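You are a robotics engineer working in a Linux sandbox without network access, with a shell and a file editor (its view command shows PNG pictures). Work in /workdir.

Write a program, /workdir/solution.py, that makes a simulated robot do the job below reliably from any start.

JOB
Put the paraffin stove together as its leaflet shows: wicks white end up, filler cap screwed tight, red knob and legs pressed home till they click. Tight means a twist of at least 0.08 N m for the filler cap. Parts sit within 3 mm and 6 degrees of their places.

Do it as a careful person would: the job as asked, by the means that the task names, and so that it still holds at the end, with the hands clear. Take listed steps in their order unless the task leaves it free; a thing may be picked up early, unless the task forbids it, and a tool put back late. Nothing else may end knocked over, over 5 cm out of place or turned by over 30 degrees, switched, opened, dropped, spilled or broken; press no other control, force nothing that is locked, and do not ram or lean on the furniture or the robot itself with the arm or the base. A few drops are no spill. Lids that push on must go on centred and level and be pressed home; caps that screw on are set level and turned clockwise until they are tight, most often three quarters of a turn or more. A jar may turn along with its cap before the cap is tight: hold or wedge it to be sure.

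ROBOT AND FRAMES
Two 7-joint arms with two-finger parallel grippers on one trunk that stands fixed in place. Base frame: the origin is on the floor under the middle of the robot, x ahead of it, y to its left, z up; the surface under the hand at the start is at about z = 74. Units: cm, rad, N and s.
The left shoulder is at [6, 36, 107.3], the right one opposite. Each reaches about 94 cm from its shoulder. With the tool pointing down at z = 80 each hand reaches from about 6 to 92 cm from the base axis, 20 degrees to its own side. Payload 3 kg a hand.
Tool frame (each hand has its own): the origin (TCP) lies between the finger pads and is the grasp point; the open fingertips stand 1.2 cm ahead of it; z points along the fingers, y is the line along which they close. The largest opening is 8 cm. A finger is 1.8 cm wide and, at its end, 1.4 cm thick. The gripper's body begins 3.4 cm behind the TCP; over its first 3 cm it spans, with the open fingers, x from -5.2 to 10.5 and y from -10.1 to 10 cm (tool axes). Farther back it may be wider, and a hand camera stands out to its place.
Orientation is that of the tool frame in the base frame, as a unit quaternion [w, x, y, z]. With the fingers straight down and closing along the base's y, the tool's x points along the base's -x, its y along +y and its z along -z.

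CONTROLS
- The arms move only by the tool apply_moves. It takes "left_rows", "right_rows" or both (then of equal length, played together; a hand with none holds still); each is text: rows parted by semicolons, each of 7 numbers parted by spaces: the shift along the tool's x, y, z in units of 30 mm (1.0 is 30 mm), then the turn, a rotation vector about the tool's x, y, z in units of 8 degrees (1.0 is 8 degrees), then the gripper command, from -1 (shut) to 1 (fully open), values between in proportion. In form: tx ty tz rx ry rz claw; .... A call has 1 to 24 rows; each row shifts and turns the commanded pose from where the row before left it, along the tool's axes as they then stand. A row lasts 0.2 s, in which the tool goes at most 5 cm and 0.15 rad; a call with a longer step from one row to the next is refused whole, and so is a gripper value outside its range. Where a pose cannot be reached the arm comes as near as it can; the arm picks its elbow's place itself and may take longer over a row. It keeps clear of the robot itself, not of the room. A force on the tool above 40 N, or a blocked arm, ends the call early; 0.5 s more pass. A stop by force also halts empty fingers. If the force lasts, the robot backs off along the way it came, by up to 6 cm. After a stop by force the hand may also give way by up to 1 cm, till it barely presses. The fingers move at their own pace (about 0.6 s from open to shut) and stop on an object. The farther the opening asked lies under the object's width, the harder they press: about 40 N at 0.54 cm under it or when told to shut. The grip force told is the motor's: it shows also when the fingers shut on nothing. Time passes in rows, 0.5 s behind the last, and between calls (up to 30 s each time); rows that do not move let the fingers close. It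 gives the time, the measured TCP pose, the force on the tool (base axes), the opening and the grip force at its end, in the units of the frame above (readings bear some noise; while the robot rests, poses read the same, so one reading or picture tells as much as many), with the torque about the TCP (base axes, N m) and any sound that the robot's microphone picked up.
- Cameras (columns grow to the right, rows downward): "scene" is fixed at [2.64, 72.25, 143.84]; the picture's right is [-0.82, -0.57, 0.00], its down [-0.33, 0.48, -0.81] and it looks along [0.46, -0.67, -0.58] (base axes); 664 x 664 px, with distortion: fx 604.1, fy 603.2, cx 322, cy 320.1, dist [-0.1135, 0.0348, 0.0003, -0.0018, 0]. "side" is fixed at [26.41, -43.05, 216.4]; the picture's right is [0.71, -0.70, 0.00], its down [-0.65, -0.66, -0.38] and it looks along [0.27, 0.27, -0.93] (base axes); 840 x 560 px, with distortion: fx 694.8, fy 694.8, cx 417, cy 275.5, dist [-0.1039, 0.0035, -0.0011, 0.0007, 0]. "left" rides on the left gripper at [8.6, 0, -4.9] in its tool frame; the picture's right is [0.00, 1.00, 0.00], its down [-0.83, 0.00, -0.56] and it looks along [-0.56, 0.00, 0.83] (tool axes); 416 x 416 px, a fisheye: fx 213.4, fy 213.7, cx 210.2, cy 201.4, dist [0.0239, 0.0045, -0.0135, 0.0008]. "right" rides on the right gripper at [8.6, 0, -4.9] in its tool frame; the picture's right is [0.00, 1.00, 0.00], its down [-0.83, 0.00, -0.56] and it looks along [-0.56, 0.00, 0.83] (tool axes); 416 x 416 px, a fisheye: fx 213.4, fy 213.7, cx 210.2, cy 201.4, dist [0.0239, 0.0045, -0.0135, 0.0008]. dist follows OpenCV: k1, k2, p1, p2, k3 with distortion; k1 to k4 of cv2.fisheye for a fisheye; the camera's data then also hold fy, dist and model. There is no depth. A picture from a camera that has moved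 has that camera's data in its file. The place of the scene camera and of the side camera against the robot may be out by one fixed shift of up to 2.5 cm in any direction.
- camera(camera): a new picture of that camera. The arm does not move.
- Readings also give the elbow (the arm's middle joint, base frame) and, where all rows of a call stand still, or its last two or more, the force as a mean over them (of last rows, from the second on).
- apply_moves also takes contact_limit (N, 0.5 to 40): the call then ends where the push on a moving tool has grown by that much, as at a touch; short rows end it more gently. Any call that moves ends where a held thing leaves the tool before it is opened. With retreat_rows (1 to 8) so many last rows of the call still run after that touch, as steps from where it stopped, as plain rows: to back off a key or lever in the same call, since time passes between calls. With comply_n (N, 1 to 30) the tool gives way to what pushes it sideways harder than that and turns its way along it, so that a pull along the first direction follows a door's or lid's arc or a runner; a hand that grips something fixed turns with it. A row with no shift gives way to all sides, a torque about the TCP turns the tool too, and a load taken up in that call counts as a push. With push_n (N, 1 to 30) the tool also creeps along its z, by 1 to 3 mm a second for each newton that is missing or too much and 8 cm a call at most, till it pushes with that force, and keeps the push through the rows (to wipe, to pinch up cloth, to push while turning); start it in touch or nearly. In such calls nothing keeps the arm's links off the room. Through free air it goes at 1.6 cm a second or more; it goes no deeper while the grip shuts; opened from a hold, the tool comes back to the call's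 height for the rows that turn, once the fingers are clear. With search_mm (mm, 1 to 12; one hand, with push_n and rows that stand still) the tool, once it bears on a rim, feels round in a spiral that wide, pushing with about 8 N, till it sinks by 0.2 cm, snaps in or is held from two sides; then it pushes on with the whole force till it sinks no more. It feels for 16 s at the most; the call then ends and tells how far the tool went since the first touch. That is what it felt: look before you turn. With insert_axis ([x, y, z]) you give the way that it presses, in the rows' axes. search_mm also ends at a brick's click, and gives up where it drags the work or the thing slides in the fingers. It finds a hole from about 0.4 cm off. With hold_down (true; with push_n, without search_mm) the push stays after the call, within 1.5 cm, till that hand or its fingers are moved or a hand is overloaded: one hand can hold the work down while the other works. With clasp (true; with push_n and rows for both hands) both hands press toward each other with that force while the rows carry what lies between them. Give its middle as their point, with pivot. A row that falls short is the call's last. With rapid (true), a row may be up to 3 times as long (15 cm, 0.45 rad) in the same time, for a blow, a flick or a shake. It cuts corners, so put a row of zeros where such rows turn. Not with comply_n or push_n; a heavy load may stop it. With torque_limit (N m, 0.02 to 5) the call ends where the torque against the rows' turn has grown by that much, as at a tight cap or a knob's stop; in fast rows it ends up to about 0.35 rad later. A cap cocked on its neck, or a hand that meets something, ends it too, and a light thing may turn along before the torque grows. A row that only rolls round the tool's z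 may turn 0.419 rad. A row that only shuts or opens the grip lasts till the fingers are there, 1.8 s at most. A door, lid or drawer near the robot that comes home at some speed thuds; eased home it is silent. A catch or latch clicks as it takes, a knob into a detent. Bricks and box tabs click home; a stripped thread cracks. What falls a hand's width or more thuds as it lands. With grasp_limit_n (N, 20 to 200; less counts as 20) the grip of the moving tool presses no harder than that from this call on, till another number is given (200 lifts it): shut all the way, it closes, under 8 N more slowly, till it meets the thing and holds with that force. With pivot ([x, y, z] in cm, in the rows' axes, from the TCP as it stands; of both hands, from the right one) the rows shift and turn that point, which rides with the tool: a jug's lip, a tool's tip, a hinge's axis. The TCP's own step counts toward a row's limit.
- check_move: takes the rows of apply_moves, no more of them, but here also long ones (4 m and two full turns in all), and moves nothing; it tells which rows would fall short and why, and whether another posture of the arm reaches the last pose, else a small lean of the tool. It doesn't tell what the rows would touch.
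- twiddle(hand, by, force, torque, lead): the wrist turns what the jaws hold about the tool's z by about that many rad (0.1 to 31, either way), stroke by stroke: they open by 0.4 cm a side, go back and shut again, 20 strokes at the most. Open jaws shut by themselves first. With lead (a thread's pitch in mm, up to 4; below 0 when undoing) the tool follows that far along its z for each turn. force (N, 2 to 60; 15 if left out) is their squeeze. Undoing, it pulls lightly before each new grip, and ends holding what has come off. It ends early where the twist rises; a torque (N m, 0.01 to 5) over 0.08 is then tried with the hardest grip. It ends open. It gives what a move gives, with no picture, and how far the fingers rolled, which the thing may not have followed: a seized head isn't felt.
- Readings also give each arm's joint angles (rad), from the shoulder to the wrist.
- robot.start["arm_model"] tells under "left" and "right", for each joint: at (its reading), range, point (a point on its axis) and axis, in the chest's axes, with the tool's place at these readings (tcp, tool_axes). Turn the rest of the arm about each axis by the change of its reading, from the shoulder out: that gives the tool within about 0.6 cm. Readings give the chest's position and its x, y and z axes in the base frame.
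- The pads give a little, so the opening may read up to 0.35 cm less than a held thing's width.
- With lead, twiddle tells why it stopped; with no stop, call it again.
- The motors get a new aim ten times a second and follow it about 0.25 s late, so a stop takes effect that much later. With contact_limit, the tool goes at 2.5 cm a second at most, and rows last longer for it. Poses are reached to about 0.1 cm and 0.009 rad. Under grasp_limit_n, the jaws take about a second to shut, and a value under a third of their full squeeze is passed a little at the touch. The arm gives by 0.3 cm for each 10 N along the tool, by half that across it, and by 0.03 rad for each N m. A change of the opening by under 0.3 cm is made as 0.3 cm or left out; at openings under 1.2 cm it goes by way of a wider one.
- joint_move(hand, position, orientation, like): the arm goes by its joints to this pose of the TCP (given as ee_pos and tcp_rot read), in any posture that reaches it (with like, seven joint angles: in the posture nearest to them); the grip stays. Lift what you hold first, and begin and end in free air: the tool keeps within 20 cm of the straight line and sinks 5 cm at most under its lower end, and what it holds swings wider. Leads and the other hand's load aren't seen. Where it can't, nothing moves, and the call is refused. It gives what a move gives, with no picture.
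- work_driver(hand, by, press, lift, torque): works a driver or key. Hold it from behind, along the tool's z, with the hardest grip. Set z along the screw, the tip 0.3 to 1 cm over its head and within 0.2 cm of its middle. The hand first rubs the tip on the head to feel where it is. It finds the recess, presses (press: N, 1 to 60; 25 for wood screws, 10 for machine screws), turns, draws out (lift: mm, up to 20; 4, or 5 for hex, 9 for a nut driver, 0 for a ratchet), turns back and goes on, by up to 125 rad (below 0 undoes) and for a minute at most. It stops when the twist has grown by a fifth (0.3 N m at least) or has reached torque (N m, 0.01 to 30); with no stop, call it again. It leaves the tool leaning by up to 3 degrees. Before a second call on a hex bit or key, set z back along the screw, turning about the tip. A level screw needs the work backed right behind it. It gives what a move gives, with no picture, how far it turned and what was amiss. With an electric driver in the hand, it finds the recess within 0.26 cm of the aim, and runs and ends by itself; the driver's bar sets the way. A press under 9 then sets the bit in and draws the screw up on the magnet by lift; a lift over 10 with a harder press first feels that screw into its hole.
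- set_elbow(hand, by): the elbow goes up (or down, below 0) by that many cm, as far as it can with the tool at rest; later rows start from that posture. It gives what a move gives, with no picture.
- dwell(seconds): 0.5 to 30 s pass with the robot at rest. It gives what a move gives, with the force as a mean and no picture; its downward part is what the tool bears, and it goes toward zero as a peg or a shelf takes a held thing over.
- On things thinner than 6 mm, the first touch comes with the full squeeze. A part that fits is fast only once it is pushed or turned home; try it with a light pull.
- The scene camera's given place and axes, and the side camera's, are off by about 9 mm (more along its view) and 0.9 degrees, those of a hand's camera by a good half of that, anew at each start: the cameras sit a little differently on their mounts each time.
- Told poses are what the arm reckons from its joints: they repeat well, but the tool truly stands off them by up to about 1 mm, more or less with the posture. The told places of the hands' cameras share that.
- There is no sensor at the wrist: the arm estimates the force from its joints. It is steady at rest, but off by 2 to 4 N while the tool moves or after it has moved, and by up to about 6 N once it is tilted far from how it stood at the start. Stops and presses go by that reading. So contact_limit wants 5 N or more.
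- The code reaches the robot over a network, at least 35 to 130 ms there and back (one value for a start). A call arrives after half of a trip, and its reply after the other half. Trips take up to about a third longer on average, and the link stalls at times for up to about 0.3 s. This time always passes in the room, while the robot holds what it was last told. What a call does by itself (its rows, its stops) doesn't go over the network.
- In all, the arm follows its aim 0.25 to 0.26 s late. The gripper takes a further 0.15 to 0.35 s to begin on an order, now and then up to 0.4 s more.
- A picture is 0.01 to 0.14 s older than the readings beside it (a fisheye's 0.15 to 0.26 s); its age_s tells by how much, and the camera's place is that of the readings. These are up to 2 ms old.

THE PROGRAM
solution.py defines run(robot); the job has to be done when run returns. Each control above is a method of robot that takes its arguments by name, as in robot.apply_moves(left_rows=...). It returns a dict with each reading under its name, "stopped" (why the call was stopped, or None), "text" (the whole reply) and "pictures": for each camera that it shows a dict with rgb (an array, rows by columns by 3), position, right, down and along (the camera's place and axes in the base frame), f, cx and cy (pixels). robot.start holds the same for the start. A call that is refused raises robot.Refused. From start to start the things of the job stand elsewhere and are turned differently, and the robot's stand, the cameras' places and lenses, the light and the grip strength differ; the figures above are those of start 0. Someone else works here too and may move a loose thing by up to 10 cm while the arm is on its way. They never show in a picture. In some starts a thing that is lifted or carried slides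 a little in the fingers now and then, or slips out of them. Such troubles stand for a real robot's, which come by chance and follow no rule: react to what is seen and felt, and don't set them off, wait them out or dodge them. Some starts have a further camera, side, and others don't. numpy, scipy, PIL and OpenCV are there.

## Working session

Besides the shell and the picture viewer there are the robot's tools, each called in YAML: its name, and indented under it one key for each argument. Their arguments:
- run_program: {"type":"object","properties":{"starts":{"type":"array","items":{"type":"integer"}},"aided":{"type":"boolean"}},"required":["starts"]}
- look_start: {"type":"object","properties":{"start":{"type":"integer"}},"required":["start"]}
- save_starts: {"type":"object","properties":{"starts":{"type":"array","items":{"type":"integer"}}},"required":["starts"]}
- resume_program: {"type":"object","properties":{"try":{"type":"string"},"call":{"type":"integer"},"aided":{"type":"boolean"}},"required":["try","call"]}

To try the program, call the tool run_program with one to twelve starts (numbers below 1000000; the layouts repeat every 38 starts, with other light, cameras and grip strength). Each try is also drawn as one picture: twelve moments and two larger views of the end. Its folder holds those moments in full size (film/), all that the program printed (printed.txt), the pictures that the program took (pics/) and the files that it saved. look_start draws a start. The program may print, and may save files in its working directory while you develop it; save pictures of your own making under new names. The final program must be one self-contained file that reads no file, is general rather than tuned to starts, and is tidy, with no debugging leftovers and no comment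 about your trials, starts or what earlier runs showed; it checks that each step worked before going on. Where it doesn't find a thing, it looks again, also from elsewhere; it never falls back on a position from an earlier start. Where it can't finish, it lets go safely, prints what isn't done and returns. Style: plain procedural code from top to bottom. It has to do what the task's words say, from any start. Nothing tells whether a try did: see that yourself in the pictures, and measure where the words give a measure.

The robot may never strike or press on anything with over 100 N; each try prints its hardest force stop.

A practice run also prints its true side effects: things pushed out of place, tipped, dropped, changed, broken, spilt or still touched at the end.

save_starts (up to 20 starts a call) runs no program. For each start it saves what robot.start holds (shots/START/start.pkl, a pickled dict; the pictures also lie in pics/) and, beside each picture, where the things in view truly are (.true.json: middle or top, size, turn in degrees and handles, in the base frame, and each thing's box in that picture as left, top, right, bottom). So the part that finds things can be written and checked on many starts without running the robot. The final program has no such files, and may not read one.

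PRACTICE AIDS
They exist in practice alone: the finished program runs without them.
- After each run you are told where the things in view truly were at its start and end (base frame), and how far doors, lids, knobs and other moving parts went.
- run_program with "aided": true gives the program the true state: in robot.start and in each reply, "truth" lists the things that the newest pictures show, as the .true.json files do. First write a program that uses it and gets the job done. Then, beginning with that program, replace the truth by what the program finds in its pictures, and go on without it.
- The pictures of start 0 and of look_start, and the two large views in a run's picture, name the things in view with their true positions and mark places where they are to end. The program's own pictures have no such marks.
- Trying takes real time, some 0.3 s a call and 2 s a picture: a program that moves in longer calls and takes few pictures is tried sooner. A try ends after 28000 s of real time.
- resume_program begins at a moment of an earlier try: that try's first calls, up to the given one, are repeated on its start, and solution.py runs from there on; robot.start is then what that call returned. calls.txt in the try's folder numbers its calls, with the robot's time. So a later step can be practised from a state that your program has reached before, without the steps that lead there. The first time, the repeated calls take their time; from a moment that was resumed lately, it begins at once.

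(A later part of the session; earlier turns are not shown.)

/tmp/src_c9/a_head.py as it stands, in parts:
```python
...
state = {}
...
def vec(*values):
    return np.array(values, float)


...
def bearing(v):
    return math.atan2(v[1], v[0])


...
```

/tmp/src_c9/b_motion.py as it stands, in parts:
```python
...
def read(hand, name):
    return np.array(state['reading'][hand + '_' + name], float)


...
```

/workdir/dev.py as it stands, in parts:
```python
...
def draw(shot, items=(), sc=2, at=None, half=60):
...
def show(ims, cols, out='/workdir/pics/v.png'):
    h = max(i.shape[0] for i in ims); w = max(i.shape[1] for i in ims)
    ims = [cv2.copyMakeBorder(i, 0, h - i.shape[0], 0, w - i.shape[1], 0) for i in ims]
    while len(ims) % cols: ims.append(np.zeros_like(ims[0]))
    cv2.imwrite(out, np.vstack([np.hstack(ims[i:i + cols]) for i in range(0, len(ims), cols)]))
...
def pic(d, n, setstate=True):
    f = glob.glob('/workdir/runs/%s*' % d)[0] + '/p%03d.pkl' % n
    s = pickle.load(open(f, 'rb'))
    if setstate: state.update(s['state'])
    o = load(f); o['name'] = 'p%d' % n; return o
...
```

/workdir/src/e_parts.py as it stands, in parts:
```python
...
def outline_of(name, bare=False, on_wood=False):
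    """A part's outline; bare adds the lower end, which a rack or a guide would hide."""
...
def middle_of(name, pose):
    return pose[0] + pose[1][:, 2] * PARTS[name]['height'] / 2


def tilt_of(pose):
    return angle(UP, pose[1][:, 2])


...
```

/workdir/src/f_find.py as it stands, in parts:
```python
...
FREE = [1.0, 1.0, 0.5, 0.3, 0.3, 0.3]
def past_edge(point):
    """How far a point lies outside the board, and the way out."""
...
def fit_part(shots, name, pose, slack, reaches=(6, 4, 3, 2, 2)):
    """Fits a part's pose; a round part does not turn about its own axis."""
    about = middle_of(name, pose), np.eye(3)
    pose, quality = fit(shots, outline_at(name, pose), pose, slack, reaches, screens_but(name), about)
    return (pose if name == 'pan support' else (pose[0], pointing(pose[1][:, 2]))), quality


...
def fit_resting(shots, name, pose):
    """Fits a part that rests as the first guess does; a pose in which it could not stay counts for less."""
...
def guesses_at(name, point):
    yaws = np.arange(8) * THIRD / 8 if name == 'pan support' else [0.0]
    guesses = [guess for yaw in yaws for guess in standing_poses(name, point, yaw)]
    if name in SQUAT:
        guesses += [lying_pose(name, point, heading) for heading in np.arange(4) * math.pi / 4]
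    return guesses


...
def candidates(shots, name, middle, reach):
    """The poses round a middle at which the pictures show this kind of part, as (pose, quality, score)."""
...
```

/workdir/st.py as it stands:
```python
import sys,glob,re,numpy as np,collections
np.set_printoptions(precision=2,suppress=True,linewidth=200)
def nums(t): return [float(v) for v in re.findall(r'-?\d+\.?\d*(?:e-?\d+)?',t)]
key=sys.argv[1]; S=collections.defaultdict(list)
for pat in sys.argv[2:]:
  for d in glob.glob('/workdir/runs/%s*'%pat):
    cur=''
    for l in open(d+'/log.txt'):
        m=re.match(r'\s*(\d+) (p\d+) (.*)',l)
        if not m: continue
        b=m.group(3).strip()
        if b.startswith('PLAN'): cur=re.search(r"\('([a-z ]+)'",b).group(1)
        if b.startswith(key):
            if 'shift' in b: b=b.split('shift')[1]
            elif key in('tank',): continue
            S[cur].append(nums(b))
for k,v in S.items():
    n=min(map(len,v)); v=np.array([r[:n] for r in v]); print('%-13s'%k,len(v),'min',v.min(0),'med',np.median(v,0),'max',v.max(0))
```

run_program:
  starts: [38,44,51,54,55,68,74,40,42,47,57,63]

```text
start 38: the program ran to its end; ended at 1359 s after 649 calls; force stops 0; side effects: none; picture: runs/047_start38/film.png
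truly, at the start (base frame, cm): stove tank middle [68.9, 7.3, 79.1], turned -3.0 degrees; wick middle [46.1, -14.4, 77.5], turned -93.0 degrees; wick middle [45.9, -18.4, 77.5], turned -93.0 degrees; wick middle [45.7, -22.4, 77.5], turned -93.0 degrees; wick middle [45.5, -26.4, 77.5], turned -93.0 degrees; wick middle [51.1, -14.7, 77.5], turned -93.0 degrees; wick middle [50.9, -18.7, 77.5], turned -93.0 degrees; wick middle [50.7, -22.7, 77.5], turned -93.0 degrees; heat shield middle [60.5, -33.1, 80.0], turned -178.0 degrees; wick middle [50.5, -26.7, 77.5], turned -93.0 degrees; inner flame sleeve middle [79.2, -31.7, 76.8], turned -96.0 degrees; outer flame sleeve middle [68.5, -16.5, 79.3], turned -93.0 degrees; pan support middle [69.6, 34.3, 76.6], turned -21.0 degrees; stove leg middle [49.0, 36.5, 81.5], turned -93.0 degrees; stove leg middle [48.7, 31.0, 81.5], turned -93.0 degrees; filler cap middle [43.4, 36.3, 75.6], turned 132.0 degrees
truly, at the end (base frame, cm): stove tank middle [69.0, 7.4, 79.1], turned -2.0 degrees; wick middle [70.6, 10.9, 83.9], turned -68.0 degrees; wick middle [65.4, 9.0, 83.9], turned -81.0 degrees; wick middle [67.4, 3.8, 83.9], turned -74.0 degrees; wick middle [72.5, 5.7, 83.9], turned -114.0 degrees; wick middle [72.7, 8.7, 83.9], turned -70.0 degrees; wick middle [67.7, 11.0, 83.9], turned -35.0 degrees; wick middle [65.3, 6.0, 83.9], turned -85.0 degrees; heat shield middle [69.0, 7.3, 86.3], turned -151.0 degrees; wick middle [70.4, 3.7, 83.9], turned 72.0 degrees; inner flame sleeve middle [69.1, 7.3, 85.9], turned 134.0 degrees; outer flame sleeve middle [69.0, 7.3, 85.7], turned -73.0 degrees; pan support middle [69.0, 7.3, 93.0], turned -2.0 degrees; stove leg middle [61.2, 12.3, 86.7], turned -76.0 degrees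; stove leg middle [77.1, 11.6, 86.7], turned 176.0 degrees; filler cap middle [76.5, 0.5, 81.3], turned -95.0 degrees
The stove is put together.

start 44: the program ran to its end; ended at 1267 s after 594 calls; force stops 0; side effects: none; picture: runs/047_start44/film.png
truly, at the start (base frame, cm): stove tank middle [51.5, 4.4, 79.1], turned -92.0 degrees; wick middle [42.0, -12.8, 77.5], turned -92.0 degrees; wick middle [41.8, -16.8, 77.5], turned -92.0 degrees; wick middle [41.7, -20.8, 77.5], turned -92.0 degrees; wick middle [41.6, -24.8, 77.5], turned -92.0 degrees; wick middle [47.0, -13.0, 77.5], turned -92.0 degrees; wick middle [46.8, -17.0, 77.5], turned -92.0 degrees; wick middle [46.7, -21.0, 77.5], turned -92.0 degrees; heat shield middle [68.3, -32.4, 79.9], turned 5.0 degrees; wick middle [46.6, -25.0, 77.5], turned -92.0 degrees; inner flame sleeve middle [44.3, -45.2, 76.8], turned -176.0 degrees; outer flame sleeve middle [70.7, -7.2, 79.3], turned 87.0 degrees; pan support middle [63.1, 33.8, 76.6], turned -138.0 degrees; stove leg middle [44.1, 38.2, 81.5], turned -92.0 degrees; stove leg middle [43.9, 32.7, 81.5], turned -92.0 degrees; filler cap middle [41.6, 28.6, 76.1], turned -72.0 degrees
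truly, at the end (base frame, cm): stove tank middle [51.6, 4.3, 79.1], turned -91.0 degrees; wick middle [55.2, 2.7, 83.9], turned -44.0 degrees; wick middle [53.2, 7.9, 83.9], turned -96.0 degrees; wick middle [48.1, 5.9, 83.9], turned -77.0 degrees; wick middle [50.1, 0.7, 83.9], turned -25.0 degrees; wick middle [53.0, 0.7, 83.9], turned -89.0 degrees; wick middle [55.3, 5.7, 83.9], turned -67.0 degrees; wick middle [50.2, 7.9, 83.9], turned -31.0 degrees; heat shield middle [51.6, 4.3, 86.3], turned 33.0 degrees; wick middle [48.0, 2.9, 83.9], turned -71.0 degrees; inner flame sleeve middle [51.7, 4.3, 85.9], turned -91.0 degrees; outer flame sleeve middle [51.7, 4.3, 85.7], turned 98.0 degrees; pan support middle [51.6, 4.3, 92.9], turned 149.0 degrees; stove leg middle [56.4, 12.2, 86.7], turned -148.0 degrees; stove leg middle [56.1, -3.7, 86.7], turned -112.0 degrees; filler cap middle [44.9, -3.3, 81.4], turned 119.0 degrees
The stove is put together.

start 51: the program ran to its end; ended at 1313 s after 648 calls; force stops 0; side effects: none; picture: runs/047_start51/film.png
truly, at the start (base frame, cm): stove tank middle [44.9, 10.4, 79.1], turned -90.0 degrees; wick middle [35.8, -7.1, 77.5], turned -90.0 degrees; wick middle [35.8, -11.1, 77.5], turned -90.0 degrees; wick middle [35.8, -15.1, 77.5], turned -90.0 degrees; wick middle [35.7, -19.1, 77.5], turned -90.0 degrees; wick middle [40.8, -7.1, 77.5], turned -90.0 degrees; wick middle [40.8, -11.1, 77.5], turned -90.0 degrees; wick middle [40.8, -15.1, 77.5], turned -90.0 degrees; heat shield middle [61.8, -32.3, 79.5], turned -48.0 degrees; wick middle [40.7, -19.1, 77.5], turned -90.0 degrees; inner flame sleeve middle [40.5, -25.1, 79.5], turned 162.0 degrees; outer flame sleeve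 middle [50.3, -11.5, 79.3], turned 23.0 degrees; pan support middle [60.1, 46.3, 76.5], turned 106.0 degrees; stove leg middle [36.6, 43.9, 81.5], turned -90.0 degrees; stove leg middle [36.5, 38.4, 81.5], turned -90.0 degrees; filler cap middle [35.6, 27.0, 76.1], turned -120.0 degrees
truly, at the end (base frame, cm): stove tank middle [45.0, 10.4, 79.1], turned -90.0 degrees; wick middle [48.6, 8.8, 83.9], turned -36.0 degrees; wick middle [46.5, 14.0, 83.9], turned -35.0 degrees; wick middle [41.4, 11.9, 83.9], turned -68.0 degrees; wick middle [43.4, 6.8, 83.9], turned -39.0 degrees; wick middle [46.5, 6.7, 83.9], turned -118.0 degrees; wick middle [48.6, 11.8, 83.9], turned -17.0 degrees; wick middle [43.5, 14.0, 83.9], turned -4.0 degrees; heat shield middle [45.0, 10.3, 86.3], turned -13.0 degrees; wick middle [41.4, 8.9, 83.9], turned -73.0 degrees; inner flame sleeve middle [45.0, 10.4, 85.9], turned -177.0 degrees; outer flame sleeve middle [45.0, 10.4, 85.7], turned 58.0 degrees; pan support middle [44.9, 10.3, 93.0], turned 30.0 degrees; stove leg middle [49.6, 18.3, 86.7], turned -155.0 degrees; stove leg middle [49.5, 2.4, 86.7], turned -109.0 degrees; filler cap middle [38.4, 2.6, 81.4], turned -135.0 degrees
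The stove is put together.

start 54: the program ran to its end; ended at 1230 s after 582 calls; force stops 0; side effects: none; picture: runs/047_start54/film.png
truly, at the start (base frame, cm): stove tank middle [50.6, -3.2, 79.1], turned -93.0 degrees; wick middle [40.6, -20.2, 77.5], turned -93.0 degrees; wick middle [40.4, -24.2, 77.5], turned -93.0 degrees; wick middle [40.2, -28.2, 77.5], turned -93.0 degrees; wick middle [40.0, -32.2, 77.5], turned -93.0 degrees; wick middle [45.6, -20.5, 77.5], turned -93.0 degrees; wick middle [45.4, -24.4, 77.5], turned -93.0 degrees; wick middle [45.2, -28.4, 77.5], turned -93.0 degrees; heat shield middle [64.0, -44.5, 79.7], turned 30.0 degrees; wick middle [45.0, -32.4, 77.5], turned -93.0 degrees; inner flame sleeve middle [46.6, -41.1, 79.5], turned 117.0 degrees; outer flame sleeve middle [63.1, -22.4, 79.3], turned -93.0 degrees; pan support middle [64.3, 30.0, 76.6], turned -68.0 degrees; stove leg middle [43.9, 30.7, 81.5], turned -93.0 degrees; stove leg middle [43.6, 25.2, 81.5], turned -93.0 degrees; filler cap middle [54.4, 12.4, 76.1], turned -47.0 degrees
truly, at the end (base frame, cm): stove tank middle [50.6, -3.2, 79.1], turned -93.0 degrees; wick middle [54.1, -4.9, 83.9], turned -113.0 degrees; wick middle [52.3, 0.3, 83.9], turned -58.0 degrees; wick middle [47.1, -1.5, 83.9], turned -74.0 degrees; wick middle [48.9, -6.8, 83.9], turned -31.0 degrees; wick middle [51.9, -6.9, 83.9], turned -84.0 degrees; wick middle [54.3, -1.9, 83.9], turned -68.0 degrees; wick middle [49.3, 0.5, 83.9], turned -27.0 degrees; heat shield middle [50.6, -3.2, 86.3], turned 67.0 degrees; wick middle [46.9, -4.5, 83.9], turned -57.0 degrees; inner flame sleeve middle [50.7, -3.2, 85.9], turned 165.0 degrees; outer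 flame sleeve middle [50.7, -3.2, 85.7], turned -74.0 degrees; pan support middle [50.6, -3.2, 93.0], turned -93.0 degrees; stove leg middle [55.6, 4.5, 86.7], turned -152.0 degrees; stove leg middle [54.7, -11.4, 86.7], turned -100.0 degrees; filler cap middle [43.6, -10.7, 81.3], turned -38.0 degrees
The stove is put together.

start 55: the program ran to its end; ended at 1269 s after 603 calls; force stops 0; side effects: none; picture: runs/047_start55/film.png
truly, at the start (base frame, cm): stove tank middle [74.2, -7.5, 79.1], turned 90.0 degrees; wick middle [57.9, -26.8, 77.5], turned -89.0 degrees; wick middle [58.0, -30.8, 77.5], turned -89.0 degrees; wick middle [58.0, -34.8, 77.5], turned -89.0 degrees; wick middle [58.1, -38.8, 77.5], turned -89.0 degrees; wick middle [62.9, -26.7, 77.5], turned -89.0 degrees; wick middle [63.0, -30.7, 77.5], turned -89.0 degrees; wick middle [63.0, -34.7, 77.5], turned -89.0 degrees; heat shield middle [78.1, -50.3, 79.9], turned 98.0 degrees; wick middle [63.1, -38.7, 77.5], turned -89.0 degrees; inner flame sleeve middle [69.8, -34.2, 79.5], turned 34.0 degrees; outer flame sleeve middle [84.5, -31.1, 79.3], turned -57.0 degrees; pan support middle [77.0, 22.9, 76.6], turned -178.0 degrees; stove leg middle [57.5, 24.2, 81.5], turned -89.0 degrees; stove leg middle [57.6, 18.7, 81.5], turned -89.0 degrees; filler cap middle [57.9, 14.7, 76.1], turned 23.0 degrees
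truly, at the end (base frame, cm): stove tank middle [71.6, -4.8, 79.1], turned 100.0 degrees; wick middle [67.8, -4.0, 83.9], turned -106.0 degrees; wick middle [75.5, -5.7, 83.9], turned -66.0 degrees; wick middle [72.5, -1.0, 83.9], turned -122.0 degrees; wick middle [69.5, -1.5, 83.9], turned -105.0 degrees; wick middle [68.3, -6.9, 83.9], turned -91.0 degrees; heat shield middle [71.6, -4.9, 86.3], turned 133.0 degrees; wick middle [74.9, -2.7, 83.9], turned -98.0 degrees; inner flame sleeve middle [71.7, -4.8, 85.9], turned 37.0 degrees; outer flame sleeve middle [71.7, -4.8, 85.7], turned -49.0 degrees; pan support middle [71.6, -4.8, 92.9], turned 100.0 degrees; stove leg middle [68.5, -13.4, 86.7], turned -80.0 degrees; stove leg middle [65.7, 2.3, 86.7], turned -82.0 degrees; filler cap middle [76.8, 4.0, 81.3], turned -20.0 degrees; stove leg middle [80.7, -3.2, 86.7], turned -131.0 degrees; red knob middle [79.4, -11.4, 81.8], turned -83.0 degrees
The stove is put together.

start 68: the program ran to its end; ended at 1208 s after 574 calls; force stops 0; side effects: none; picture: runs/047_start68/film.png
truly, at the start (base frame, cm): stove tank middle [55.2, 6.3, 79.1], turned -90.0 degrees; wick middle [46.2, -11.2, 77.5], turned -90.0 degrees; wick middle [46.2, -15.2, 77.5], turned -90.0 degrees; wick middle [46.3, -19.2, 77.5], turned -90.0 degrees; wick middle [46.3, -23.2, 77.5], turned -90.0 degrees; wick middle [51.2, -11.2, 77.5], turned -90.0 degrees; wick middle [51.2, -15.2, 77.5], turned -90.0 degrees; wick middle [51.3, -19.2, 77.5], turned -90.0 degrees; heat shield middle [67.4, -24.7, 80.0], turned 77.0 degrees; wick middle [51.3, -23.2, 77.5], turned -90.0 degrees; inner flame sleeve middle [52.8, -30.8, 79.5], turned -34.0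 degrees; outer flame sleeve middle [76.7, -6.7, 79.1], turned 70.0 degrees; pan support middle [68.2, 31.5, 76.6], turned -6.0 degrees; stove leg middle [46.5, 39.8, 81.5], turned -90.0 degrees; stove leg middle [46.6, 34.3, 81.5], turned -90.0 degrees; filler cap middle [40.9, 43.1, 75.6], turned 85.0 degrees
truly, at the end (base frame, cm): stove tank middle [55.2, 6.3, 79.1], turned -90.0 degrees; wick middle [58.7, 4.8, 83.9], turned -88.0 degrees; wick middle [56.7, 9.9, 83.9], turned -81.0 degrees; wick middle [51.6, 7.8, 83.9], turned -80.0 degrees; wick middle [53.6, 2.7, 83.9], turned -41.0 degrees; wick middle [56.7, 2.7, 83.9], turned -86.0 degrees; wick middle [58.7, 7.8, 83.9], turned -87.0 degrees; wick middle [53.7, 9.9, 83.9], turned -58.0 degrees; heat shield middle [55.1, 6.3, 86.3], turned 100.0 degrees; wick middle [51.5, 4.8, 83.9], turned -138.0 degrees; inner flame sleeve middle [55.1, 6.3, 85.9], turned 8.0 degrees; outer flame sleeve middle [55.2, 6.3, 85.7], turned 49.0 degrees; pan support middle [55.1, 6.2, 93.0], turned -90.0 degrees; stove leg middle [59.8, 14.3, 86.7], turned -150.0 degrees; stove leg middle [59.8, -1.7, 86.7], turned -111.0 degrees; filler cap middle [48.6, -1.5, 81.3], turned -32.0 degrees
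The stove is put together.

start 74: the program ran to its end; ended at 1282 s after 615 calls; force stops 0; side effects: none; picture: runs/047_start74/film.png
truly, at the start (base frame, cm): stove tank middle [52.9, -0.1, 79.1], turned -86.0 degrees; wick middle [45.0, -18.1, 77.5], turned -86.0 degrees; wick middle [45.3, -22.1, 77.5], turned -86.0 degrees; wick middle [45.5, -26.1, 77.5], turned -86.0 degrees; wick middle [45.8, -30.1, 77.5], turned -86.0 degrees; wick middle [50.0, -17.8, 77.5], turned -86.0 degrees; wick middle [50.3, -21.8, 77.5], turned -86.0 degrees; wick middle [50.5, -25.8, 77.5], turned -86.0 degrees; heat shield middle [67.8, -43.9, 79.8], turned 72.0 degrees; wick middle [50.8, -29.8, 77.5], turned -86.0 degrees; inner flame sleeve middle [45.1, -35.7, 79.5], turned 159.0 degrees; outer flame sleeve middle [59.7, -20.6, 79.3], turned 60.0 degrees; pan support middle [67.2, 29.3, 76.6], turned -159.0 degrees; stove leg middle [42.2, 32.8, 81.5], turned -86.0 degrees; stove leg middle [42.5, 27.3, 81.5], turned -86.0 degrees; filler cap middle [37.3, 19.2, 75.5], turned -64.0 degrees
truly, at the end (base frame, cm): stove tank middle [52.9, -0.2, 79.1], turned -86.0 degrees; wick middle [56.7, -1.4, 83.9], turned -30.0 degrees; wick middle [54.2, 3.5, 83.9], turned -31.0 degrees; wick middle [49.2, 1.0, 83.9], turned -52.0 degrees; wick middle [51.8, -3.9, 83.9], turned -159.0 degrees; wick middle [54.7, -3.7, 83.9], turned -135.0 degrees; wick middle [56.4, 1.5, 83.9], turned 4.0 degrees; wick middle [51.2, 3.3, 83.9], turned 24.0 degrees; heat shield middle [53.0, -0.2, 86.3], turned 110.0 degrees; wick middle [49.5, -1.9, 83.9], turned -90.0 degrees; inner flame sleeve middle [53.0, -0.2, 85.9], turned -160.0 degrees; outer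 flame sleeve middle [53.0, -0.2, 85.7], turned 75.0 degrees; pan support middle [52.9, -0.2, 92.9], turned 154.0 degrees; stove leg middle [56.9, 8.1, 86.7], turned -146.0 degrees; stove leg middle [58.1, -7.8, 86.7], turned -96.0 degrees; filler cap middle [47.0, -8.5, 81.3], turned -56.0 degrees
The stove is put together.

start 40: the program ran to its end; ended at 1292 s after 615 calls; force stops 0; side effects: none; picture: runs/047_start40/film.png
truly, at the start (base frame, cm): stove tank middle [60.4, 6.2, 79.1], turned -90.0 degrees; wick middle [51.5, -11.3, 77.5], turned -90.0 degrees; wick middle [51.6, -15.3, 77.5], turned -90.0 degrees; wick middle [51.6, -19.3, 77.5], turned -90.0 degrees; wick middle [51.6, -23.3, 77.5], turned -90.0 degrees; wick middle [56.5, -11.3, 77.5], turned -90.0 degrees; wick middle [56.6, -15.3, 77.5], turned -90.0 degrees; wick middle [56.6, -19.3, 77.5], turned -90.0 degrees; heat shield middle [75.7, -33.8, 79.8], turned -55.0 degrees; wick middle [56.6, -23.3, 77.5], turned -90.0 degrees; inner flame sleeve middle [53.1, -41.9, 76.8], turned -174.0 degrees; outer flame sleeve middle [80.4, -3.1, 79.3], turned -9.0 degrees; pan support middle [66.1, 46.0, 76.6], turned -80.0 degrees; stove leg middle [51.7, 39.7, 81.5], turned -90.0 degrees; stove leg middle [51.7, 34.2, 81.5], turned -90.0 degrees; filler cap middle [53.9, 25.4, 76.1], turned -70.0 degrees
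truly, at the end (base frame, cm): stove tank middle [60.4, 6.2, 79.1], turned -90.0 degrees; wick middle [64.1, 4.7, 83.9], turned -82.0 degrees; wick middle [61.9, 9.8, 83.9], turned -73.0 degrees; wick middle [56.8, 7.7, 83.9], turned -71.0 degrees; wick middle [59.0, 2.5, 83.9], turned -29.0 degrees; wick middle [61.9, 2.6, 83.9], turned -80.0 degrees; wick middle [64.1, 7.7, 83.9], turned -82.0 degrees; wick middle [58.9, 9.8, 83.9], turned -120.0 degrees; heat shield middle [60.4, 6.2, 86.3], turned -22.0 degrees; wick middle [56.8, 4.6, 83.9], turned -65.0 degrees; inner flame sleeve middle [60.5, 6.1, 85.9], turned 171.0 degrees; outer flame sleeve middle [60.5, 6.2, 85.7], turned -30.0 degrees; pan support middle [60.4, 6.2, 93.0], turned -89.0 degrees; stove leg middle [65.0, 14.2, 86.7], turned -152.0 degrees; stove leg middle [65.1, -1.7, 86.7], turned -110.0 degrees; filler cap middle [53.9, -1.7, 81.4], turned -136.0 degrees
The stove is put together.

start 42: the program ran to its end; ended at 1271 s after 614 calls; force stops 0; side effects: none; picture: runs/047_start42/film.png
truly, at the start (base frame, cm): stove tank middle [59.1, -3.8, 79.1], turned -91.0 degrees; wick middle [49.9, -21.1, 77.5], turned -91.0 degrees; wick middle [49.8, -25.1, 77.5], turned -91.0 degrees; wick middle [49.8, -29.1, 77.5], turned -91.0 degrees; wick middle [49.7, -33.1, 77.5], turned -91.0 degrees; wick middle [54.9, -21.2, 77.5], turned -91.0 degrees; wick middle [54.8, -25.2, 77.5], turned -91.0 degrees; wick middle [54.8, -29.2, 77.5], turned -91.0 degrees; heat shield middle [76.9, -44.1, 79.6], turned -166.0 degrees; wick middle [54.7, -33.2, 77.5], turned -91.0 degrees; inner flame sleeve middle [50.8, -45.2, 79.5], turned -85.0 degrees; outer flame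 sleeve middle [72.4, -22.5, 79.3], turned -91.0 degrees; pan support middle [65.4, 22.6, 76.6], turned 84.0 degrees; stove leg middle [51.1, 29.9, 81.5], turned -91.0 degrees; stove leg middle [51.1, 24.4, 81.5], turned -91.0 degrees; filler cap middle [47.2, 13.3, 76.1], turned -103.0 degrees
truly, at the end (base frame, cm): stove tank middle [59.2, -3.8, 79.1], turned -91.0 degrees; wick middle [62.8, -5.4, 83.9], turned -72.0 degrees; wick middle [60.8, -0.2, 83.9], turned -91.0 degrees; wick middle [55.7, -2.3, 83.9], turned -73.0 degrees; wick middle [57.6, -7.4, 83.9], turned 4.0 degrees; wick middle [60.7, -7.4, 83.9], turned -86.0 degrees; wick middle [62.9, -2.3, 83.9], turned -70.0 degrees; wick middle [57.7, -0.2, 83.9], turned -109.0 degrees; heat shield middle [59.2, -3.8, 86.3], turned -137.0 degrees; wick middle [55.6, -5.2, 83.9], turned -45.0 degrees; inner flame sleeve middle [59.2, -3.8, 85.9], turned -40.0 degrees; outer flame sleeve middle [59.2, -3.8, 85.7], turned -77.0 degrees; pan support middle [59.2, -3.8, 93.0], turned 29.0 degrees; stove leg middle [63.9, 4.1, 86.7], turned -152.0 degrees; stove leg middle [63.7, -11.8, 86.7], turned -102.0 degrees; filler cap middle [52.5, -11.5, 81.4], turned -134.0 degrees
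The stove is put together.

start 47: the program ran to its end; ended at 1506 s after 724 calls; force stops 0; side effects: none; picture: runs/047_start47/film.png
truly, at the start (base frame, cm): stove tank middle [67.5, 12.5, 79.1], turned -92.0 degrees; wick middle [57.9, -4.7, 77.5], turned -92.0 degrees; wick middle [57.8, -8.7, 77.5], turned -92.0 degrees; wick middle [57.6, -12.7, 77.5], turned -92.0 degrees; wick middle [57.5, -16.7, 77.5], turned -92.0 degrees; wick middle [62.9, -4.9, 77.5], turned -92.0 degrees; wick middle [62.8, -8.9, 77.5], turned -92.0 degrees; wick middle [62.6, -12.9, 77.5], turned -92.0 degrees; heat shield middle [82.5, -22.9, 80.0], turned 68.0 degrees; wick middle [62.5, -16.9, 77.5], turned -92.0 degrees; inner flame sleeve middle [64.4, -37.2, 76.8], turned -6.0 degrees; outer flame sleeve middle [80.4, -6.5, 79.3], turned -92.0 degrees; pan support middle [85.5, 40.8, 76.6], turned -30.0 degrees; stove leg middle [60.2, 46.3, 81.5], turned -92.0 degrees; stove leg middle [60.0, 40.8, 81.5], turned -92.0 degrees; filler cap middle [58.1, 29.4, 76.1], turned -107.0 degrees
truly, at the end (base frame, cm): stove tank middle [67.6, 12.5, 79.1], turned -92.0 degrees; wick middle [71.2, 10.8, 83.9], turned -42.0 degrees; wick middle [69.2, 16.0, 83.9], turned -72.0 degrees; wick middle [64.0, 14.1, 83.9], turned -94.0 degrees; wick middle [66.0, 8.9, 83.9], turned -23.0 degrees; wick middle [69.0, 8.8, 83.9], turned -84.0 degrees; wick middle [71.2, 13.8, 83.9], turned -56.0 degrees; wick middle [66.2, 16.1, 83.9], turned -52.0 degrees; heat shield middle [67.5, 12.4, 86.3], turned 84.0 degrees; wick middle [64.0, 11.1, 83.9], turned -72.0 degrees; inner flame sleeve middle [67.6, 12.5, 85.9], turned -21.0 degrees; outer flame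 sleeve middle [67.6, 12.4, 85.7], turned -91.0 degrees; pan support middle [67.6, 12.4, 93.0], turned -92.0 degrees; stove leg middle [72.4, 20.3, 86.7], turned -157.0 degrees; stove leg middle [71.9, 4.3, 86.7], turned -113.0 degrees; filler cap middle [60.8, 4.9, 81.4], turned -125.0 degrees
Trying again: the filler cap is not where it was
Trying again: stopped in row 4 (right hand): the held thing left the tool; the commanded pose is now the measured one
The stove is put together.

start 57: the program ran to its end; ended at 1257 s after 595 calls; force stops 0; side effects: none; picture: runs/047_start57/film.png
truly, at the start (base frame, cm): stove tank middle [52.6, 1.8, 79.1], turned -91.0 degrees; wick middle [43.4, -15.5, 77.5], turned -91.0 degrees; wick middle [43.3, -19.5, 77.5], turned -91.0 degrees; wick middle [43.3, -23.5, 77.5], turned -91.0 degrees; wick middle [43.3, -27.5, 77.5], turned -91.0 degrees; wick middle [48.4, -15.6, 77.5], turned -91.0 degrees; wick middle [48.3, -19.6, 77.5], turned -91.0 degrees; wick middle [48.3, -23.6, 77.5], turned -91.0 degrees; heat shield middle [65.0, -35.8, 80.0], turned 74.0 degrees; wick middle [48.3, -27.6, 77.5], turned -91.0 degrees; inner flame sleeve middle [47.9, -48.1, 76.8], turned 178.0 degrees; outer flame sleeve middle [65.9, -16.8, 79.3], turned -91.0 degrees; pan support middle [65.0, 32.1, 76.6], turned 30.0 degrees; stove leg middle [44.5, 35.4, 81.5], turned -91.0 degrees; stove leg middle [44.4, 29.9, 81.5], turned -91.0 degrees; filler cap middle [45.3, 46.5, 74.9], turned 180.0 degrees
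truly, at the end (base frame, cm): stove tank middle [52.6, 1.8, 79.1], turned -91.0 degrees; wick middle [56.2, 0.3, 83.9], turned -37.0 degrees; wick middle [54.2, 5.4, 83.9], turned -46.0 degrees; wick middle [49.0, 3.4, 83.9], turned -81.0 degrees; wick middle [51.0, -1.7, 83.9], turned -25.0 degrees; wick middle [54.0, -1.8, 83.9], turned -83.0 degrees; wick middle [56.2, 3.2, 83.9], turned -80.0 degrees; wick middle [51.2, 5.4, 83.9], turned -31.0 degrees; heat shield middle [52.6, 1.8, 86.3], turned 100.0 degrees; wick middle [49.0, 0.4, 83.9], turned -34.0 degrees; inner flame sleeve middle [52.7, 1.8, 85.9], turned -110.0 degrees; outer flame sleeve middle [52.7, 1.8, 85.7], turned -72.0 degrees; pan support middle [52.6, 1.8, 92.9], turned 29.0 degrees; stove leg middle [57.3, 9.7, 86.7], turned -153.0 degrees; stove leg middle [57.1, -6.2, 86.7], turned -106.0 degrees; filler cap middle [45.9, -5.9, 81.4], turned -58.0 degrees
The stove is put together.

start 63: the program ran to its end; ended at 1364 s after 659 calls; force stops 0; side effects: none; picture: runs/047_start63/film.png
truly, at the start (base frame, cm): stove tank middle [59.1, 8.2, 79.1], turned -94.0 degrees; wick middle [48.8, -8.6, 77.5], turned -94.0 degrees; wick middle [48.5, -12.6, 77.5], turned -94.0 degrees; wick middle [48.2, -16.6, 77.5], turned -94.0 degrees; wick middle [47.9, -20.6, 77.5], turned -94.0 degrees; wick middle [53.8, -9.0, 77.5], turned -94.0 degrees; wick middle [53.5, -13.0, 77.5], turned -94.0 degrees; wick middle [53.2, -17.0, 77.5], turned -94.0 degrees; heat shield middle [67.3, -29.0, 80.0], turned 92.0 degrees; wick middle [52.9, -21.0, 77.5], turned -94.0 degrees; inner flame sleeve middle [44.4, -25.9, 79.5], turned 99.0 degrees; outer flame sleeve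 middle [71.2, -11.3, 79.3], turned -94.0 degrees; pan support middle [72.4, 38.3, 76.6], turned -59.0 degrees; stove leg middle [53.1, 42.2, 81.5], turned -94.0 degrees; stove leg middle [52.7, 36.7, 81.5], turned -94.0 degrees; filler cap middle [47.7, 47.6, 75.5], turned -53.0 degrees
truly, at the end (base frame, cm): stove tank middle [59.1, 8.1, 79.1], turned -94.0 degrees; wick middle [62.6, 6.4, 83.9], turned -89.0 degrees; wick middle [60.9, 11.6, 83.9], turned -86.0 degrees; wick middle [55.6, 9.8, 83.9], turned -90.0 degrees; wick middle [57.4, 4.7, 83.9], turned -12.0 degrees; wick middle [60.4, 4.4, 83.9], turned -84.0 degrees; wick middle [62.9, 9.3, 83.9], turned -83.0 degrees; wick middle [57.9, 11.8, 83.9], turned -38.0 degrees; heat shield middle [59.1, 8.1, 86.3], turned 110.0 degrees; wick middle [55.4, 6.9, 83.9], turned -4.0 degrees; inner flame sleeve middle [59.2, 8.1, 85.9], turned 119.0 degrees; outer flame sleeve middle [59.2, 8.1, 85.7], turned -88.0 degrees; pan support middle [59.1, 8.1, 93.0], turned -94.0 degrees; stove leg middle [64.3, 15.7, 86.7], turned -150.0 degrees; stove leg middle [63.1, -0.2, 86.7], turned -116.0 degrees; filler cap middle [52.0, 0.8, 81.4], turned -99.0 degrees
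Trying again: the filler cap is not where it was
The stove is put together.
```

```bash
cd /workdir; python3 sm.py 047 8 | cut -c1-170
```

```text
== 047_start38 done 17
  137 p23 rest: PLAN ('rest', array([46.8 , 11.62, 75.2 ])) right cost 3.49 src [43.91 36.21 74.83] tilt 0.62 grip [0.04 0. 1.7 ] lean 0.15 yaws -0.12 1.92 stretch 71.0 5
  256 p32 filler: home [ 0. -0.05 -0.1 ] 0.01 0.82 0.0
  886 p89 wick: end -1 0.0 0.151 0.19
  886 p89 wick: end -1 8.6 0.34 0.0
  896 p90 wick: end 1 0.0 0.137 0.0
  896 p90 wick: end 1 8.6 0.336 0.36
  896 p90 rest: PLAN ('rest', array([47.65, -6.6 , 78.02])) right cost 3.96 src [ 74.99 -31.34 76.81] tilt 1.57 grip [-0.8 0. 4.3] lean 1.57 yaws -0.10 1.05 stretch 66.8 
  959 p95 rest: end -1 0.0 0.306 0.4
== 047_start40 done 17
  174 p28 filler: home [-0. 0. 0.01] 0.001 0.81 0.0
  361 p36 rest: PLAN ('rest', array([50.64, 23.62, 75.2 ])) right cost 3.38 src [46.66 35.71 74.79] tilt 0.65 grip [0.04 0. 1.7 ] lean 0.15 yaws 3.35 2.27 stretch 69.0 67
  886 p89 wick: end -1 0.0 0.111 0.39
  886 p89 wick: end -1 8.6 0.222 0.0
  896 p90 wick: end 1 0.0 0.257 0.0
  896 p90 wick: end 1 8.6 0.4 0.39
  896 p90 inner : PLAN ('inner sleeve', 0) right cost 2.15 src [ 52.66 -37.58 76.82] tilt 1.57 grip [0.71 0. 7.56] lean 1.10 yaws 1.67 2.11 stretch 44.2 65.9
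  1126 p116 leg: home [-0.03 0. 0.31] 0.006 0.77 0.0
== 047_start42 done 17
  177 p28 filler: home [ 0.01 -0.03 -0.05] 0.011 0.74 0.0
  356 p37 tighte: end -1 0.0 0.056 0.25
  356 p37 tighte: end -1 1.85 0.233 0.0
  366 p38 tighte: end 1 0.0 0.117 0.0
  366 p38 tighte: end 1 1.85 0.159 0.26
  379 p38 rest: PLAN ('rest', array([49.83, 13.8 , 75.2 ])) right cost 5.18 src [44.92 23.95 75.34] tilt 1.57 grip [0.24 0. 1.52] lean 1.30 yaws -0.06 2.97 stretch 60.8 5
  1157 p121 leg: home [ 0.01 -0.03 0.31] 0.011 0.75 0.0
== 047_start44 done 17
  199 p28 filler: home [ 0.01 0.11 -0.1 ] 0.01 0.74 0.0
  849 p85 wick: end -1 0.0 0.106 0.38
  849 p85 wick: end -1 8.6 0.21 0.0
  859 p86 wick: end 1 0.0 0.255 0.0
  859 p86 wick: end 1 8.6 0.212 0.38
  859 p86 inner : PLAN ('inner sleeve', 0) right cost 2.07 src [ 44.1 -41.01 76.81] tilt 1.57 grip [0.71 0. 7.56] lean 1.10 yaws 1.63 1.72 stretch 37.5 66.6
  995 p103 heat s: pick heat shield [ 68.3 -32.2 75.2] shift [0.08 0.13 0. ] 0.42
  1098 p112 leg: tank [51.73 4.4 75.2 ] shift [-0.01 -0.01 0. ] -0.0078 0.49
== 047_start47 done 17
  143 p24 filler: pick filler cap [57.83 29.61 75.2 ] shift [-0.26 0.21 -0. ] 0.01
  143 p24 filler: TROUBLE (('filler cap', 0),) the filler cap is not where it was
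  155 p27 filler: home [ 0.13 -0.16 0.33] 0.004 0.16 0.0
  160 p28 filler: home [-0. -0.23 0.43] 0.003 0.15 0.0
  166 p29 filler: home [-0. -0.24 0.39] 0.003 0.14 0.0
  166 p29 filler: NOTE stray [-0.01 -0.24 0.39] 0.003 [0.14, 0.16, 0.13]
  274 p48 filler: NOTE on stove filler cap 79 [63.37 27.39 75.83] 13 0.74 -0.56 0.63
  274 p48 filler: NOTE on stove filler cap 79 [61.3 5.79 81.16] 82 0.37 -0.81 0.02
== 047_start51 done 17
  196 p28 filler: home [-0.01 0.1 -0.08] 0.018 0.76 0.0
  393 p36 tighte: NOTE CM right 5 [[32.0, 42.0, 92.0], [32.0, 42.0, 77.0], [32.0, 42.0, 93.0], [38.0, 18.0, 93.0], [38.0, 18.0, 82.0]] right hand would fall short: row 1,
  393 p36 tighte: NOTE CM right 5 [[32.0, 42.0, 92.0], [32.0, 42.0, 77.0], [32.0, 42.0, 93.0], [38.0, 18.0, 93.0], [38.0, 18.0, 82.0]] right hand would fall short: row 1,
  393 p36 tighte: NOTE CM right 5 [[32.0, 42.0, 92.0], [32.0, 42.0, 77.0], [32.0, 42.0, 93.0], [38.0, 18.0, 93.0], [38.0, 18.0, 82.0]] right hand would fall short: row 1,
  393 p36 tighte: NOTE CM right 8 [[32.0, 42.0, 92.0], [32.0, 42.0, 77.0], [32.0, 42.0, 93.0], [61.0, -1.0, 93.0], [61.0, -1.0, 77.0]] right hand would fall short: row 1,
  393 p36 tighte: NOTE CM right 8 [[32.0, 42.0, 92.0], [32.0, 42.0, 77.0], [32.0, 42.0, 93.0], [61.0, -1.0, 93.0], [61.0, -1.0, 77.0]] right hand would fall short: row 1,
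  393 p36 tighte: NOTE CM right 8 [[32.0, 42.0, 92.0], [32.0, 42.0, 77.0], [32.0, 42.0, 93.0], [61.0, -1.0, 93.0], [61.0, -1.0, 77.0]] right hand would fall short: row 1,
  551 p49 wick: tank [44.9 10.37 75.18] shift [-0.21 -0.02 0. ] 0.0068 0.87
== 047_start54 done 17
  185 p28 filler: home [-0.02 -0.07 -0.09] 0.014 0.85 0.0
  956 p101 heat s: pick heat shield [ 63.69 -44.27 75.19] shift [ 0.01 -0.06 -0. ] 0.41
  975 p103 heat s: held [-0.02 0.05 0.59] [-0. -0.03 -0. ] 0.79
  993 p105 heat s: home [0.05 0.27 0.02] 0.012 0.66 0.0
== 047_start55 done 17
  119 p20 : NOTE socket 1.94
  248 p34 filler: home [ 0.04 0.06 -0.09] 0.008 0.85 0.0
  1052 p114 leg: held [ 0.18 -0.01 -0.44] [-0. 0. -0.] 0.83
  1262 p134 pan su: tank [71.64 -4.88 75.2 ] shift [-0.06 0.09 0.01] 0.0087 0.46
== 047_start57 done 17
  185 p28 filler: home [ 0.03 -0.03 -0.06] 0.009 0.83 0.0
  775 p77 wick: pick wick [ 43.31 -27.48 75.2 ] shift [ 0.04 -0.04 -0. ] 0.44
  842 p85 wick: end -1 0.0 0.159 0.38
  842 p85 wick: end -1 8.6 0.203 0.0
  852 p86 wick: end 1 0.0 0.372 0.0
  852 p86 wick: end 1 8.6 0.245 0.39
  852 p86 inner : PLAN ('inner sleeve', 0) right cost 2.08 src [ 48.04 -43.77 76.82] tilt 1.57 grip [0.71 0. 7.56] lean 1.10 yaws 1.52 1.72 stretch 40.5 65.0
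== 047_start63 done 17
  122 p23 rest: PLAN ('rest', array([48.8 , -3.52, 75.2 ])) left cost 4.81 src [48.21 47.47 74.71] tilt 0.51 grip [0.04 0. 1.7 ] lean 0.15 yaws 0.07 -1.92 stretch 32.1 51
  144 p24 rest: pick filler cap [48.59 47.3 74.71] shift [ 0.38 -0.17 -0. ] 0.19
  144 p24 rest: TROUBLE (('filler cap', 0),) the filler cap is not where it was
  158 p27 rest: home [-0.09 -0.28 0.33] 0.002 0.21 0.0
  162 p28 rest: home [-0.08 -0.2 0.43] 0.006 0.21 0.0
  168 p29 rest: home [-0.1 -0.27 0.31] 0.004 0.19 0.0
  168 p29 rest: NOTE stray [-0.1 -0.28 0.31] 0.004 [0.19, 0.19, 0.17]
  274 p48 rest: NOTE on stove filler cap 22 [52.71 1.38 81.52] 31 0.34 -0.72 -0.08
== 047_start68 done 17
  138 p24 filler: pick filler cap [41.81 43.09 74.01] shift [ 0.89 0.02 -0. ] 0.62
  159 p26 filler: held [-0.24 0. -0.37] [-0. -0.03 -0. ] 0.36
  170 p26 filler: search {'search_mm': 4} [ 0.12 0.14 -0.03] the left tool went since the first touch: [-0.02, 0.08, -0.8]
  180 p28 filler: home [-0.01 -0.07 -0.11] 0.01 0.77 0.0
  698 p71 wick: home [ 0.04 0.02 -0.02] 0.003 0.34 -0.05
  949 p103 heat s: held [-0.03 -0. 0.42] [-0.02 0.07 -0.02] 0.78
  1141 p120 leg: home [ 0.02 -0.01 0.36] 0.001 0.83 0.0
== 047_start74 done 17
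  150 p23 rest: PLAN ('rest', array([42.34, 16.84, 75.2 ])) right cost 2.34 src [37.76 19.25 74.68] tilt 0.50 grip [0.04 0. 1.7 ] lean 0.15 yaws 0.47 1.40 stretch 52.9 58
  262 p32 filler: home [-0.01 -0. -0.03] 0.001 0.68 0.0
  1016 p105 heat s: pick heat shield [ 67.88 -43.3 75.06] shift [ 0.36 0.04 -0. ] 0.42
  1114 p114 leg: tank [52.98 -0.19 75.18] shift [-0.05 0.08 -0.02] -0.0068 0.41
  1197 p122 leg: held [ 0.01 -0.01 1.11] [ 0. -0. -0.] 0.71
  1275 p132 pan su: tank [52.96 -0.22 75.21] shift [ 0.02 -0.04 0.02] -0.0025 0.47
```

View /workdir/runs/047_start47/film.png

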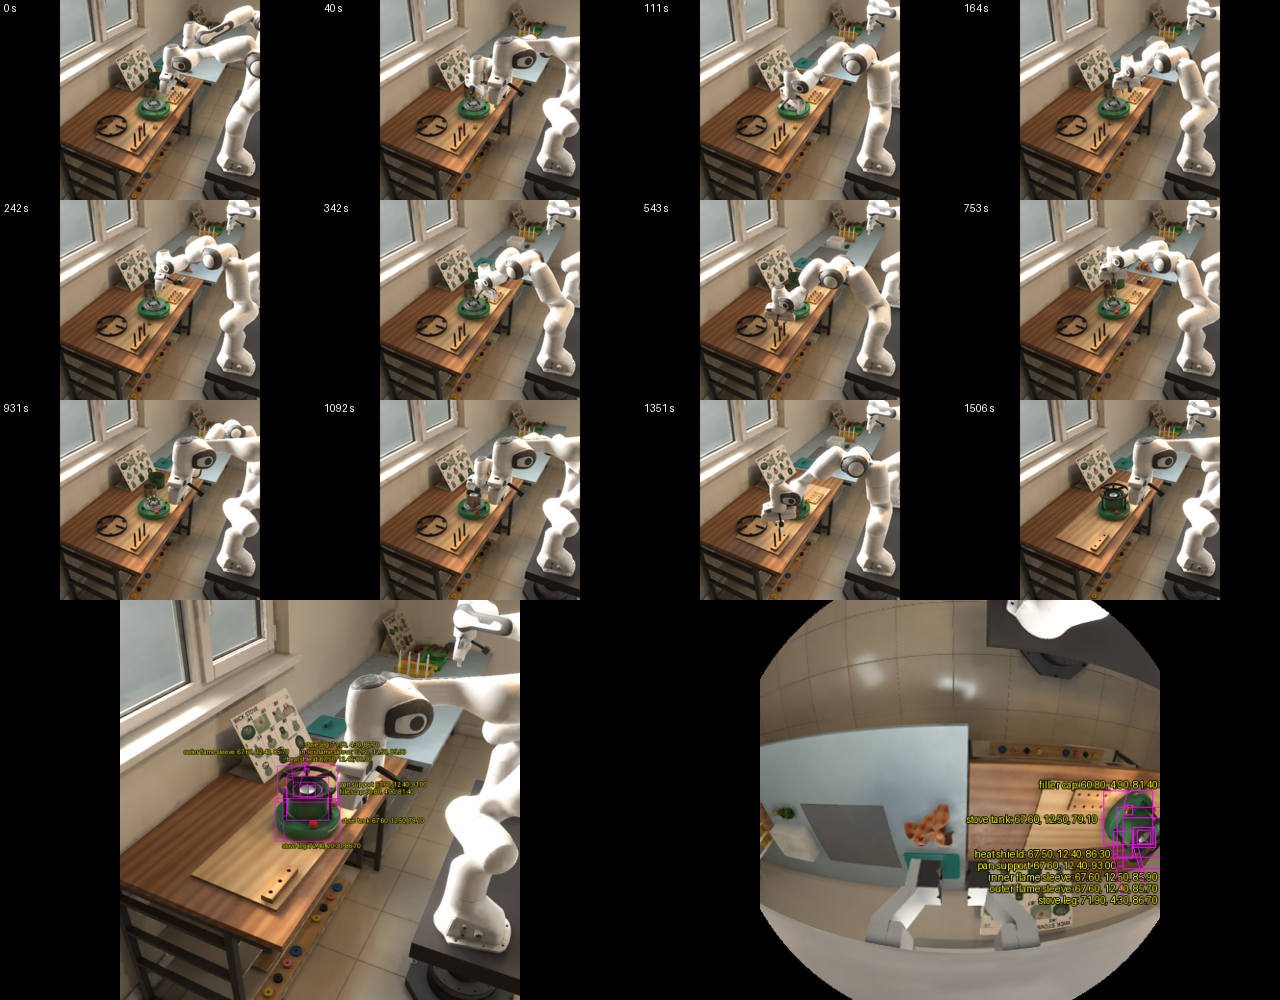

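```bash
cd /workdir; grep "filler cap" runs/047_start68/log.txt | cut -c1-200 | head -8; python3 st.py 2>&1 | head -3; cat > /tmp/w.py <<'EOF'
exec(open('/workdir/dev.py').read())
ims=[]
for n in (21,22,23):
    s=pic('047_start68',n); 
    ims.append(draw(s,[(outline_of('filler cap'),state['loose']['filler cap'][0])] if n==0 else [],sc=4,at=vec(40.9,43.1,75.6),half=40))
s=pic('047_start68',24); ims.append(draw(s,[(outline_of('filler cap'),state['loose']['filler cap'][0])],sc=4,at=vec(40.9,43.1,75.6),half=40))
print(state['loose']['filler cap'], past_edge(vec(40.9,43.1,75.6)))
show(ims,4)
EOF
python3 /tmp/w.py
```

```text
  97 p20 stock filler cap [41.28, 42.96, 74.73] t0.53 q0.60 s0.95;
 124 p23 stock filler cap [40.92, 43.07, 74.01] t0.00 q0.56 s1.00;
 124 p23 PLAN ('filler cap', 0) left cost 3.78 src [40.92 43.07 74.01] tilt 0.00 grip [-0.45  0.    1.45] lean 0.00 yaws -0.10 -2.09 stretch 28.7 48.1
 138 p24 pick filler cap [41.81 43.09 74.01] shift [ 0.89  0.02 -0.  ] 0.62
Traceback (most recent call last):
  File "/workdir/st.py", line 4, in <module>
    key=sys.argv[1]; S=collections.defaultdict(list)
[(array([40.919, 43.069, 74.006]), array([[-0.697, -0.717, -0.   ],
       [ 0.717, -0.697,  0.   ],
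       [-0.   ,  0.   ,  1.   ]]))] (np.float64(1.1879109836887984), array([-1.   , -0.004, -0.   ]))
```

View /workdir/pics/v.png

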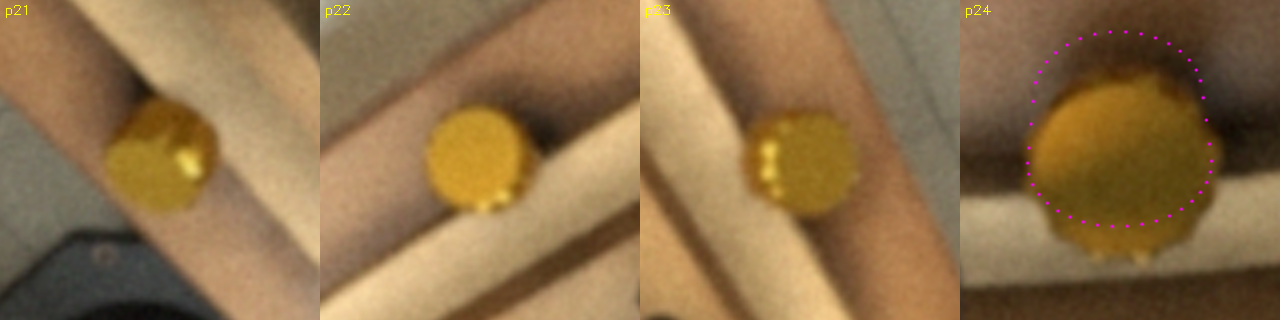

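```bash
cd /workdir; cat > /tmp/w.py <<'EOF'
exec(open('/workdir/dev.py').read())
shots=[pic('047_start68',n) for n in (21,22,23)]
name='filler cap'
print(state['loose'][name][0][0], state['board'][0], bearing(state['board'][1][:,0]))
ims=[]
for g in guesses_at(name, vec(41.0,43.1,0))[:3]:
    pose,q=fit_resting(shots,name,g); print(g[0], round(tilt_of(g),2), '->', middle_of(name,pose), round(tilt_of(pose),2), round(q,2), past_edge(middle_of(name,pose))[0])
    f,q=fit_part(shots,name,pose,FREE,(4,3,2,2)); print('   free', middle_of(name,f), round(tilt_of(f),2), round(q,2))
    f,q=fit_part(shots,name,pose,FREE); print('   free', middle_of(name,f), round(tilt_of(f),2), round(q,2))
    ims+=[draw(s,[(outline_of(name),pose)],sc=4,at=vec(40.9,43.1,75.6),half=25) for s in shots]
    ims+=[draw(s,[(outline_of(name),f)],sc=4,at=vec(40.9,43.1,75.6),half=25) for s in shots]
print([(middle_of(name,p),round(tilt_of(p),2),round(q,2),round(s,2)) for p,q,s in candidates(shots,name,vec(41,43,75),(12,12))])
show(ims[:12],6)
EOF
python3 /tmp/w.py
```

```text
[41.283 42.963 74.728] [58.693  6.373 75.2  ] 0.004231149294443354
[41.  43.1 74. ] 0.0 -> [40.919 43.069 74.906] 0.0 0.56 1.1692216491635357
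   free [40.938 43.053 75.14 ] 0.24 0.77
   free [40.941 43.059 75.142] 0.23 0.75
[41.501 43.102 74.807] 0.59 -> [40.997 43.131 75.552] 0.59 0.56 1.0904129657983113
   free [41.022 43.078 75.228] 0.4 0.75
   free [41.007 43.08  75.202] 0.35 0.76
[40.1  43.1  75.47] 1.57 -> [40.862 43.119 75.469] 1.57 0.38 1.225560213652109
   free [40.794 43.098 75.395] 1.73 0.44
   free [40.794 43.076 75.418] 1.8 0.48
[(array([40.919, 43.07 , 74.906]), 0.0, 0.56, 1.0)]
```

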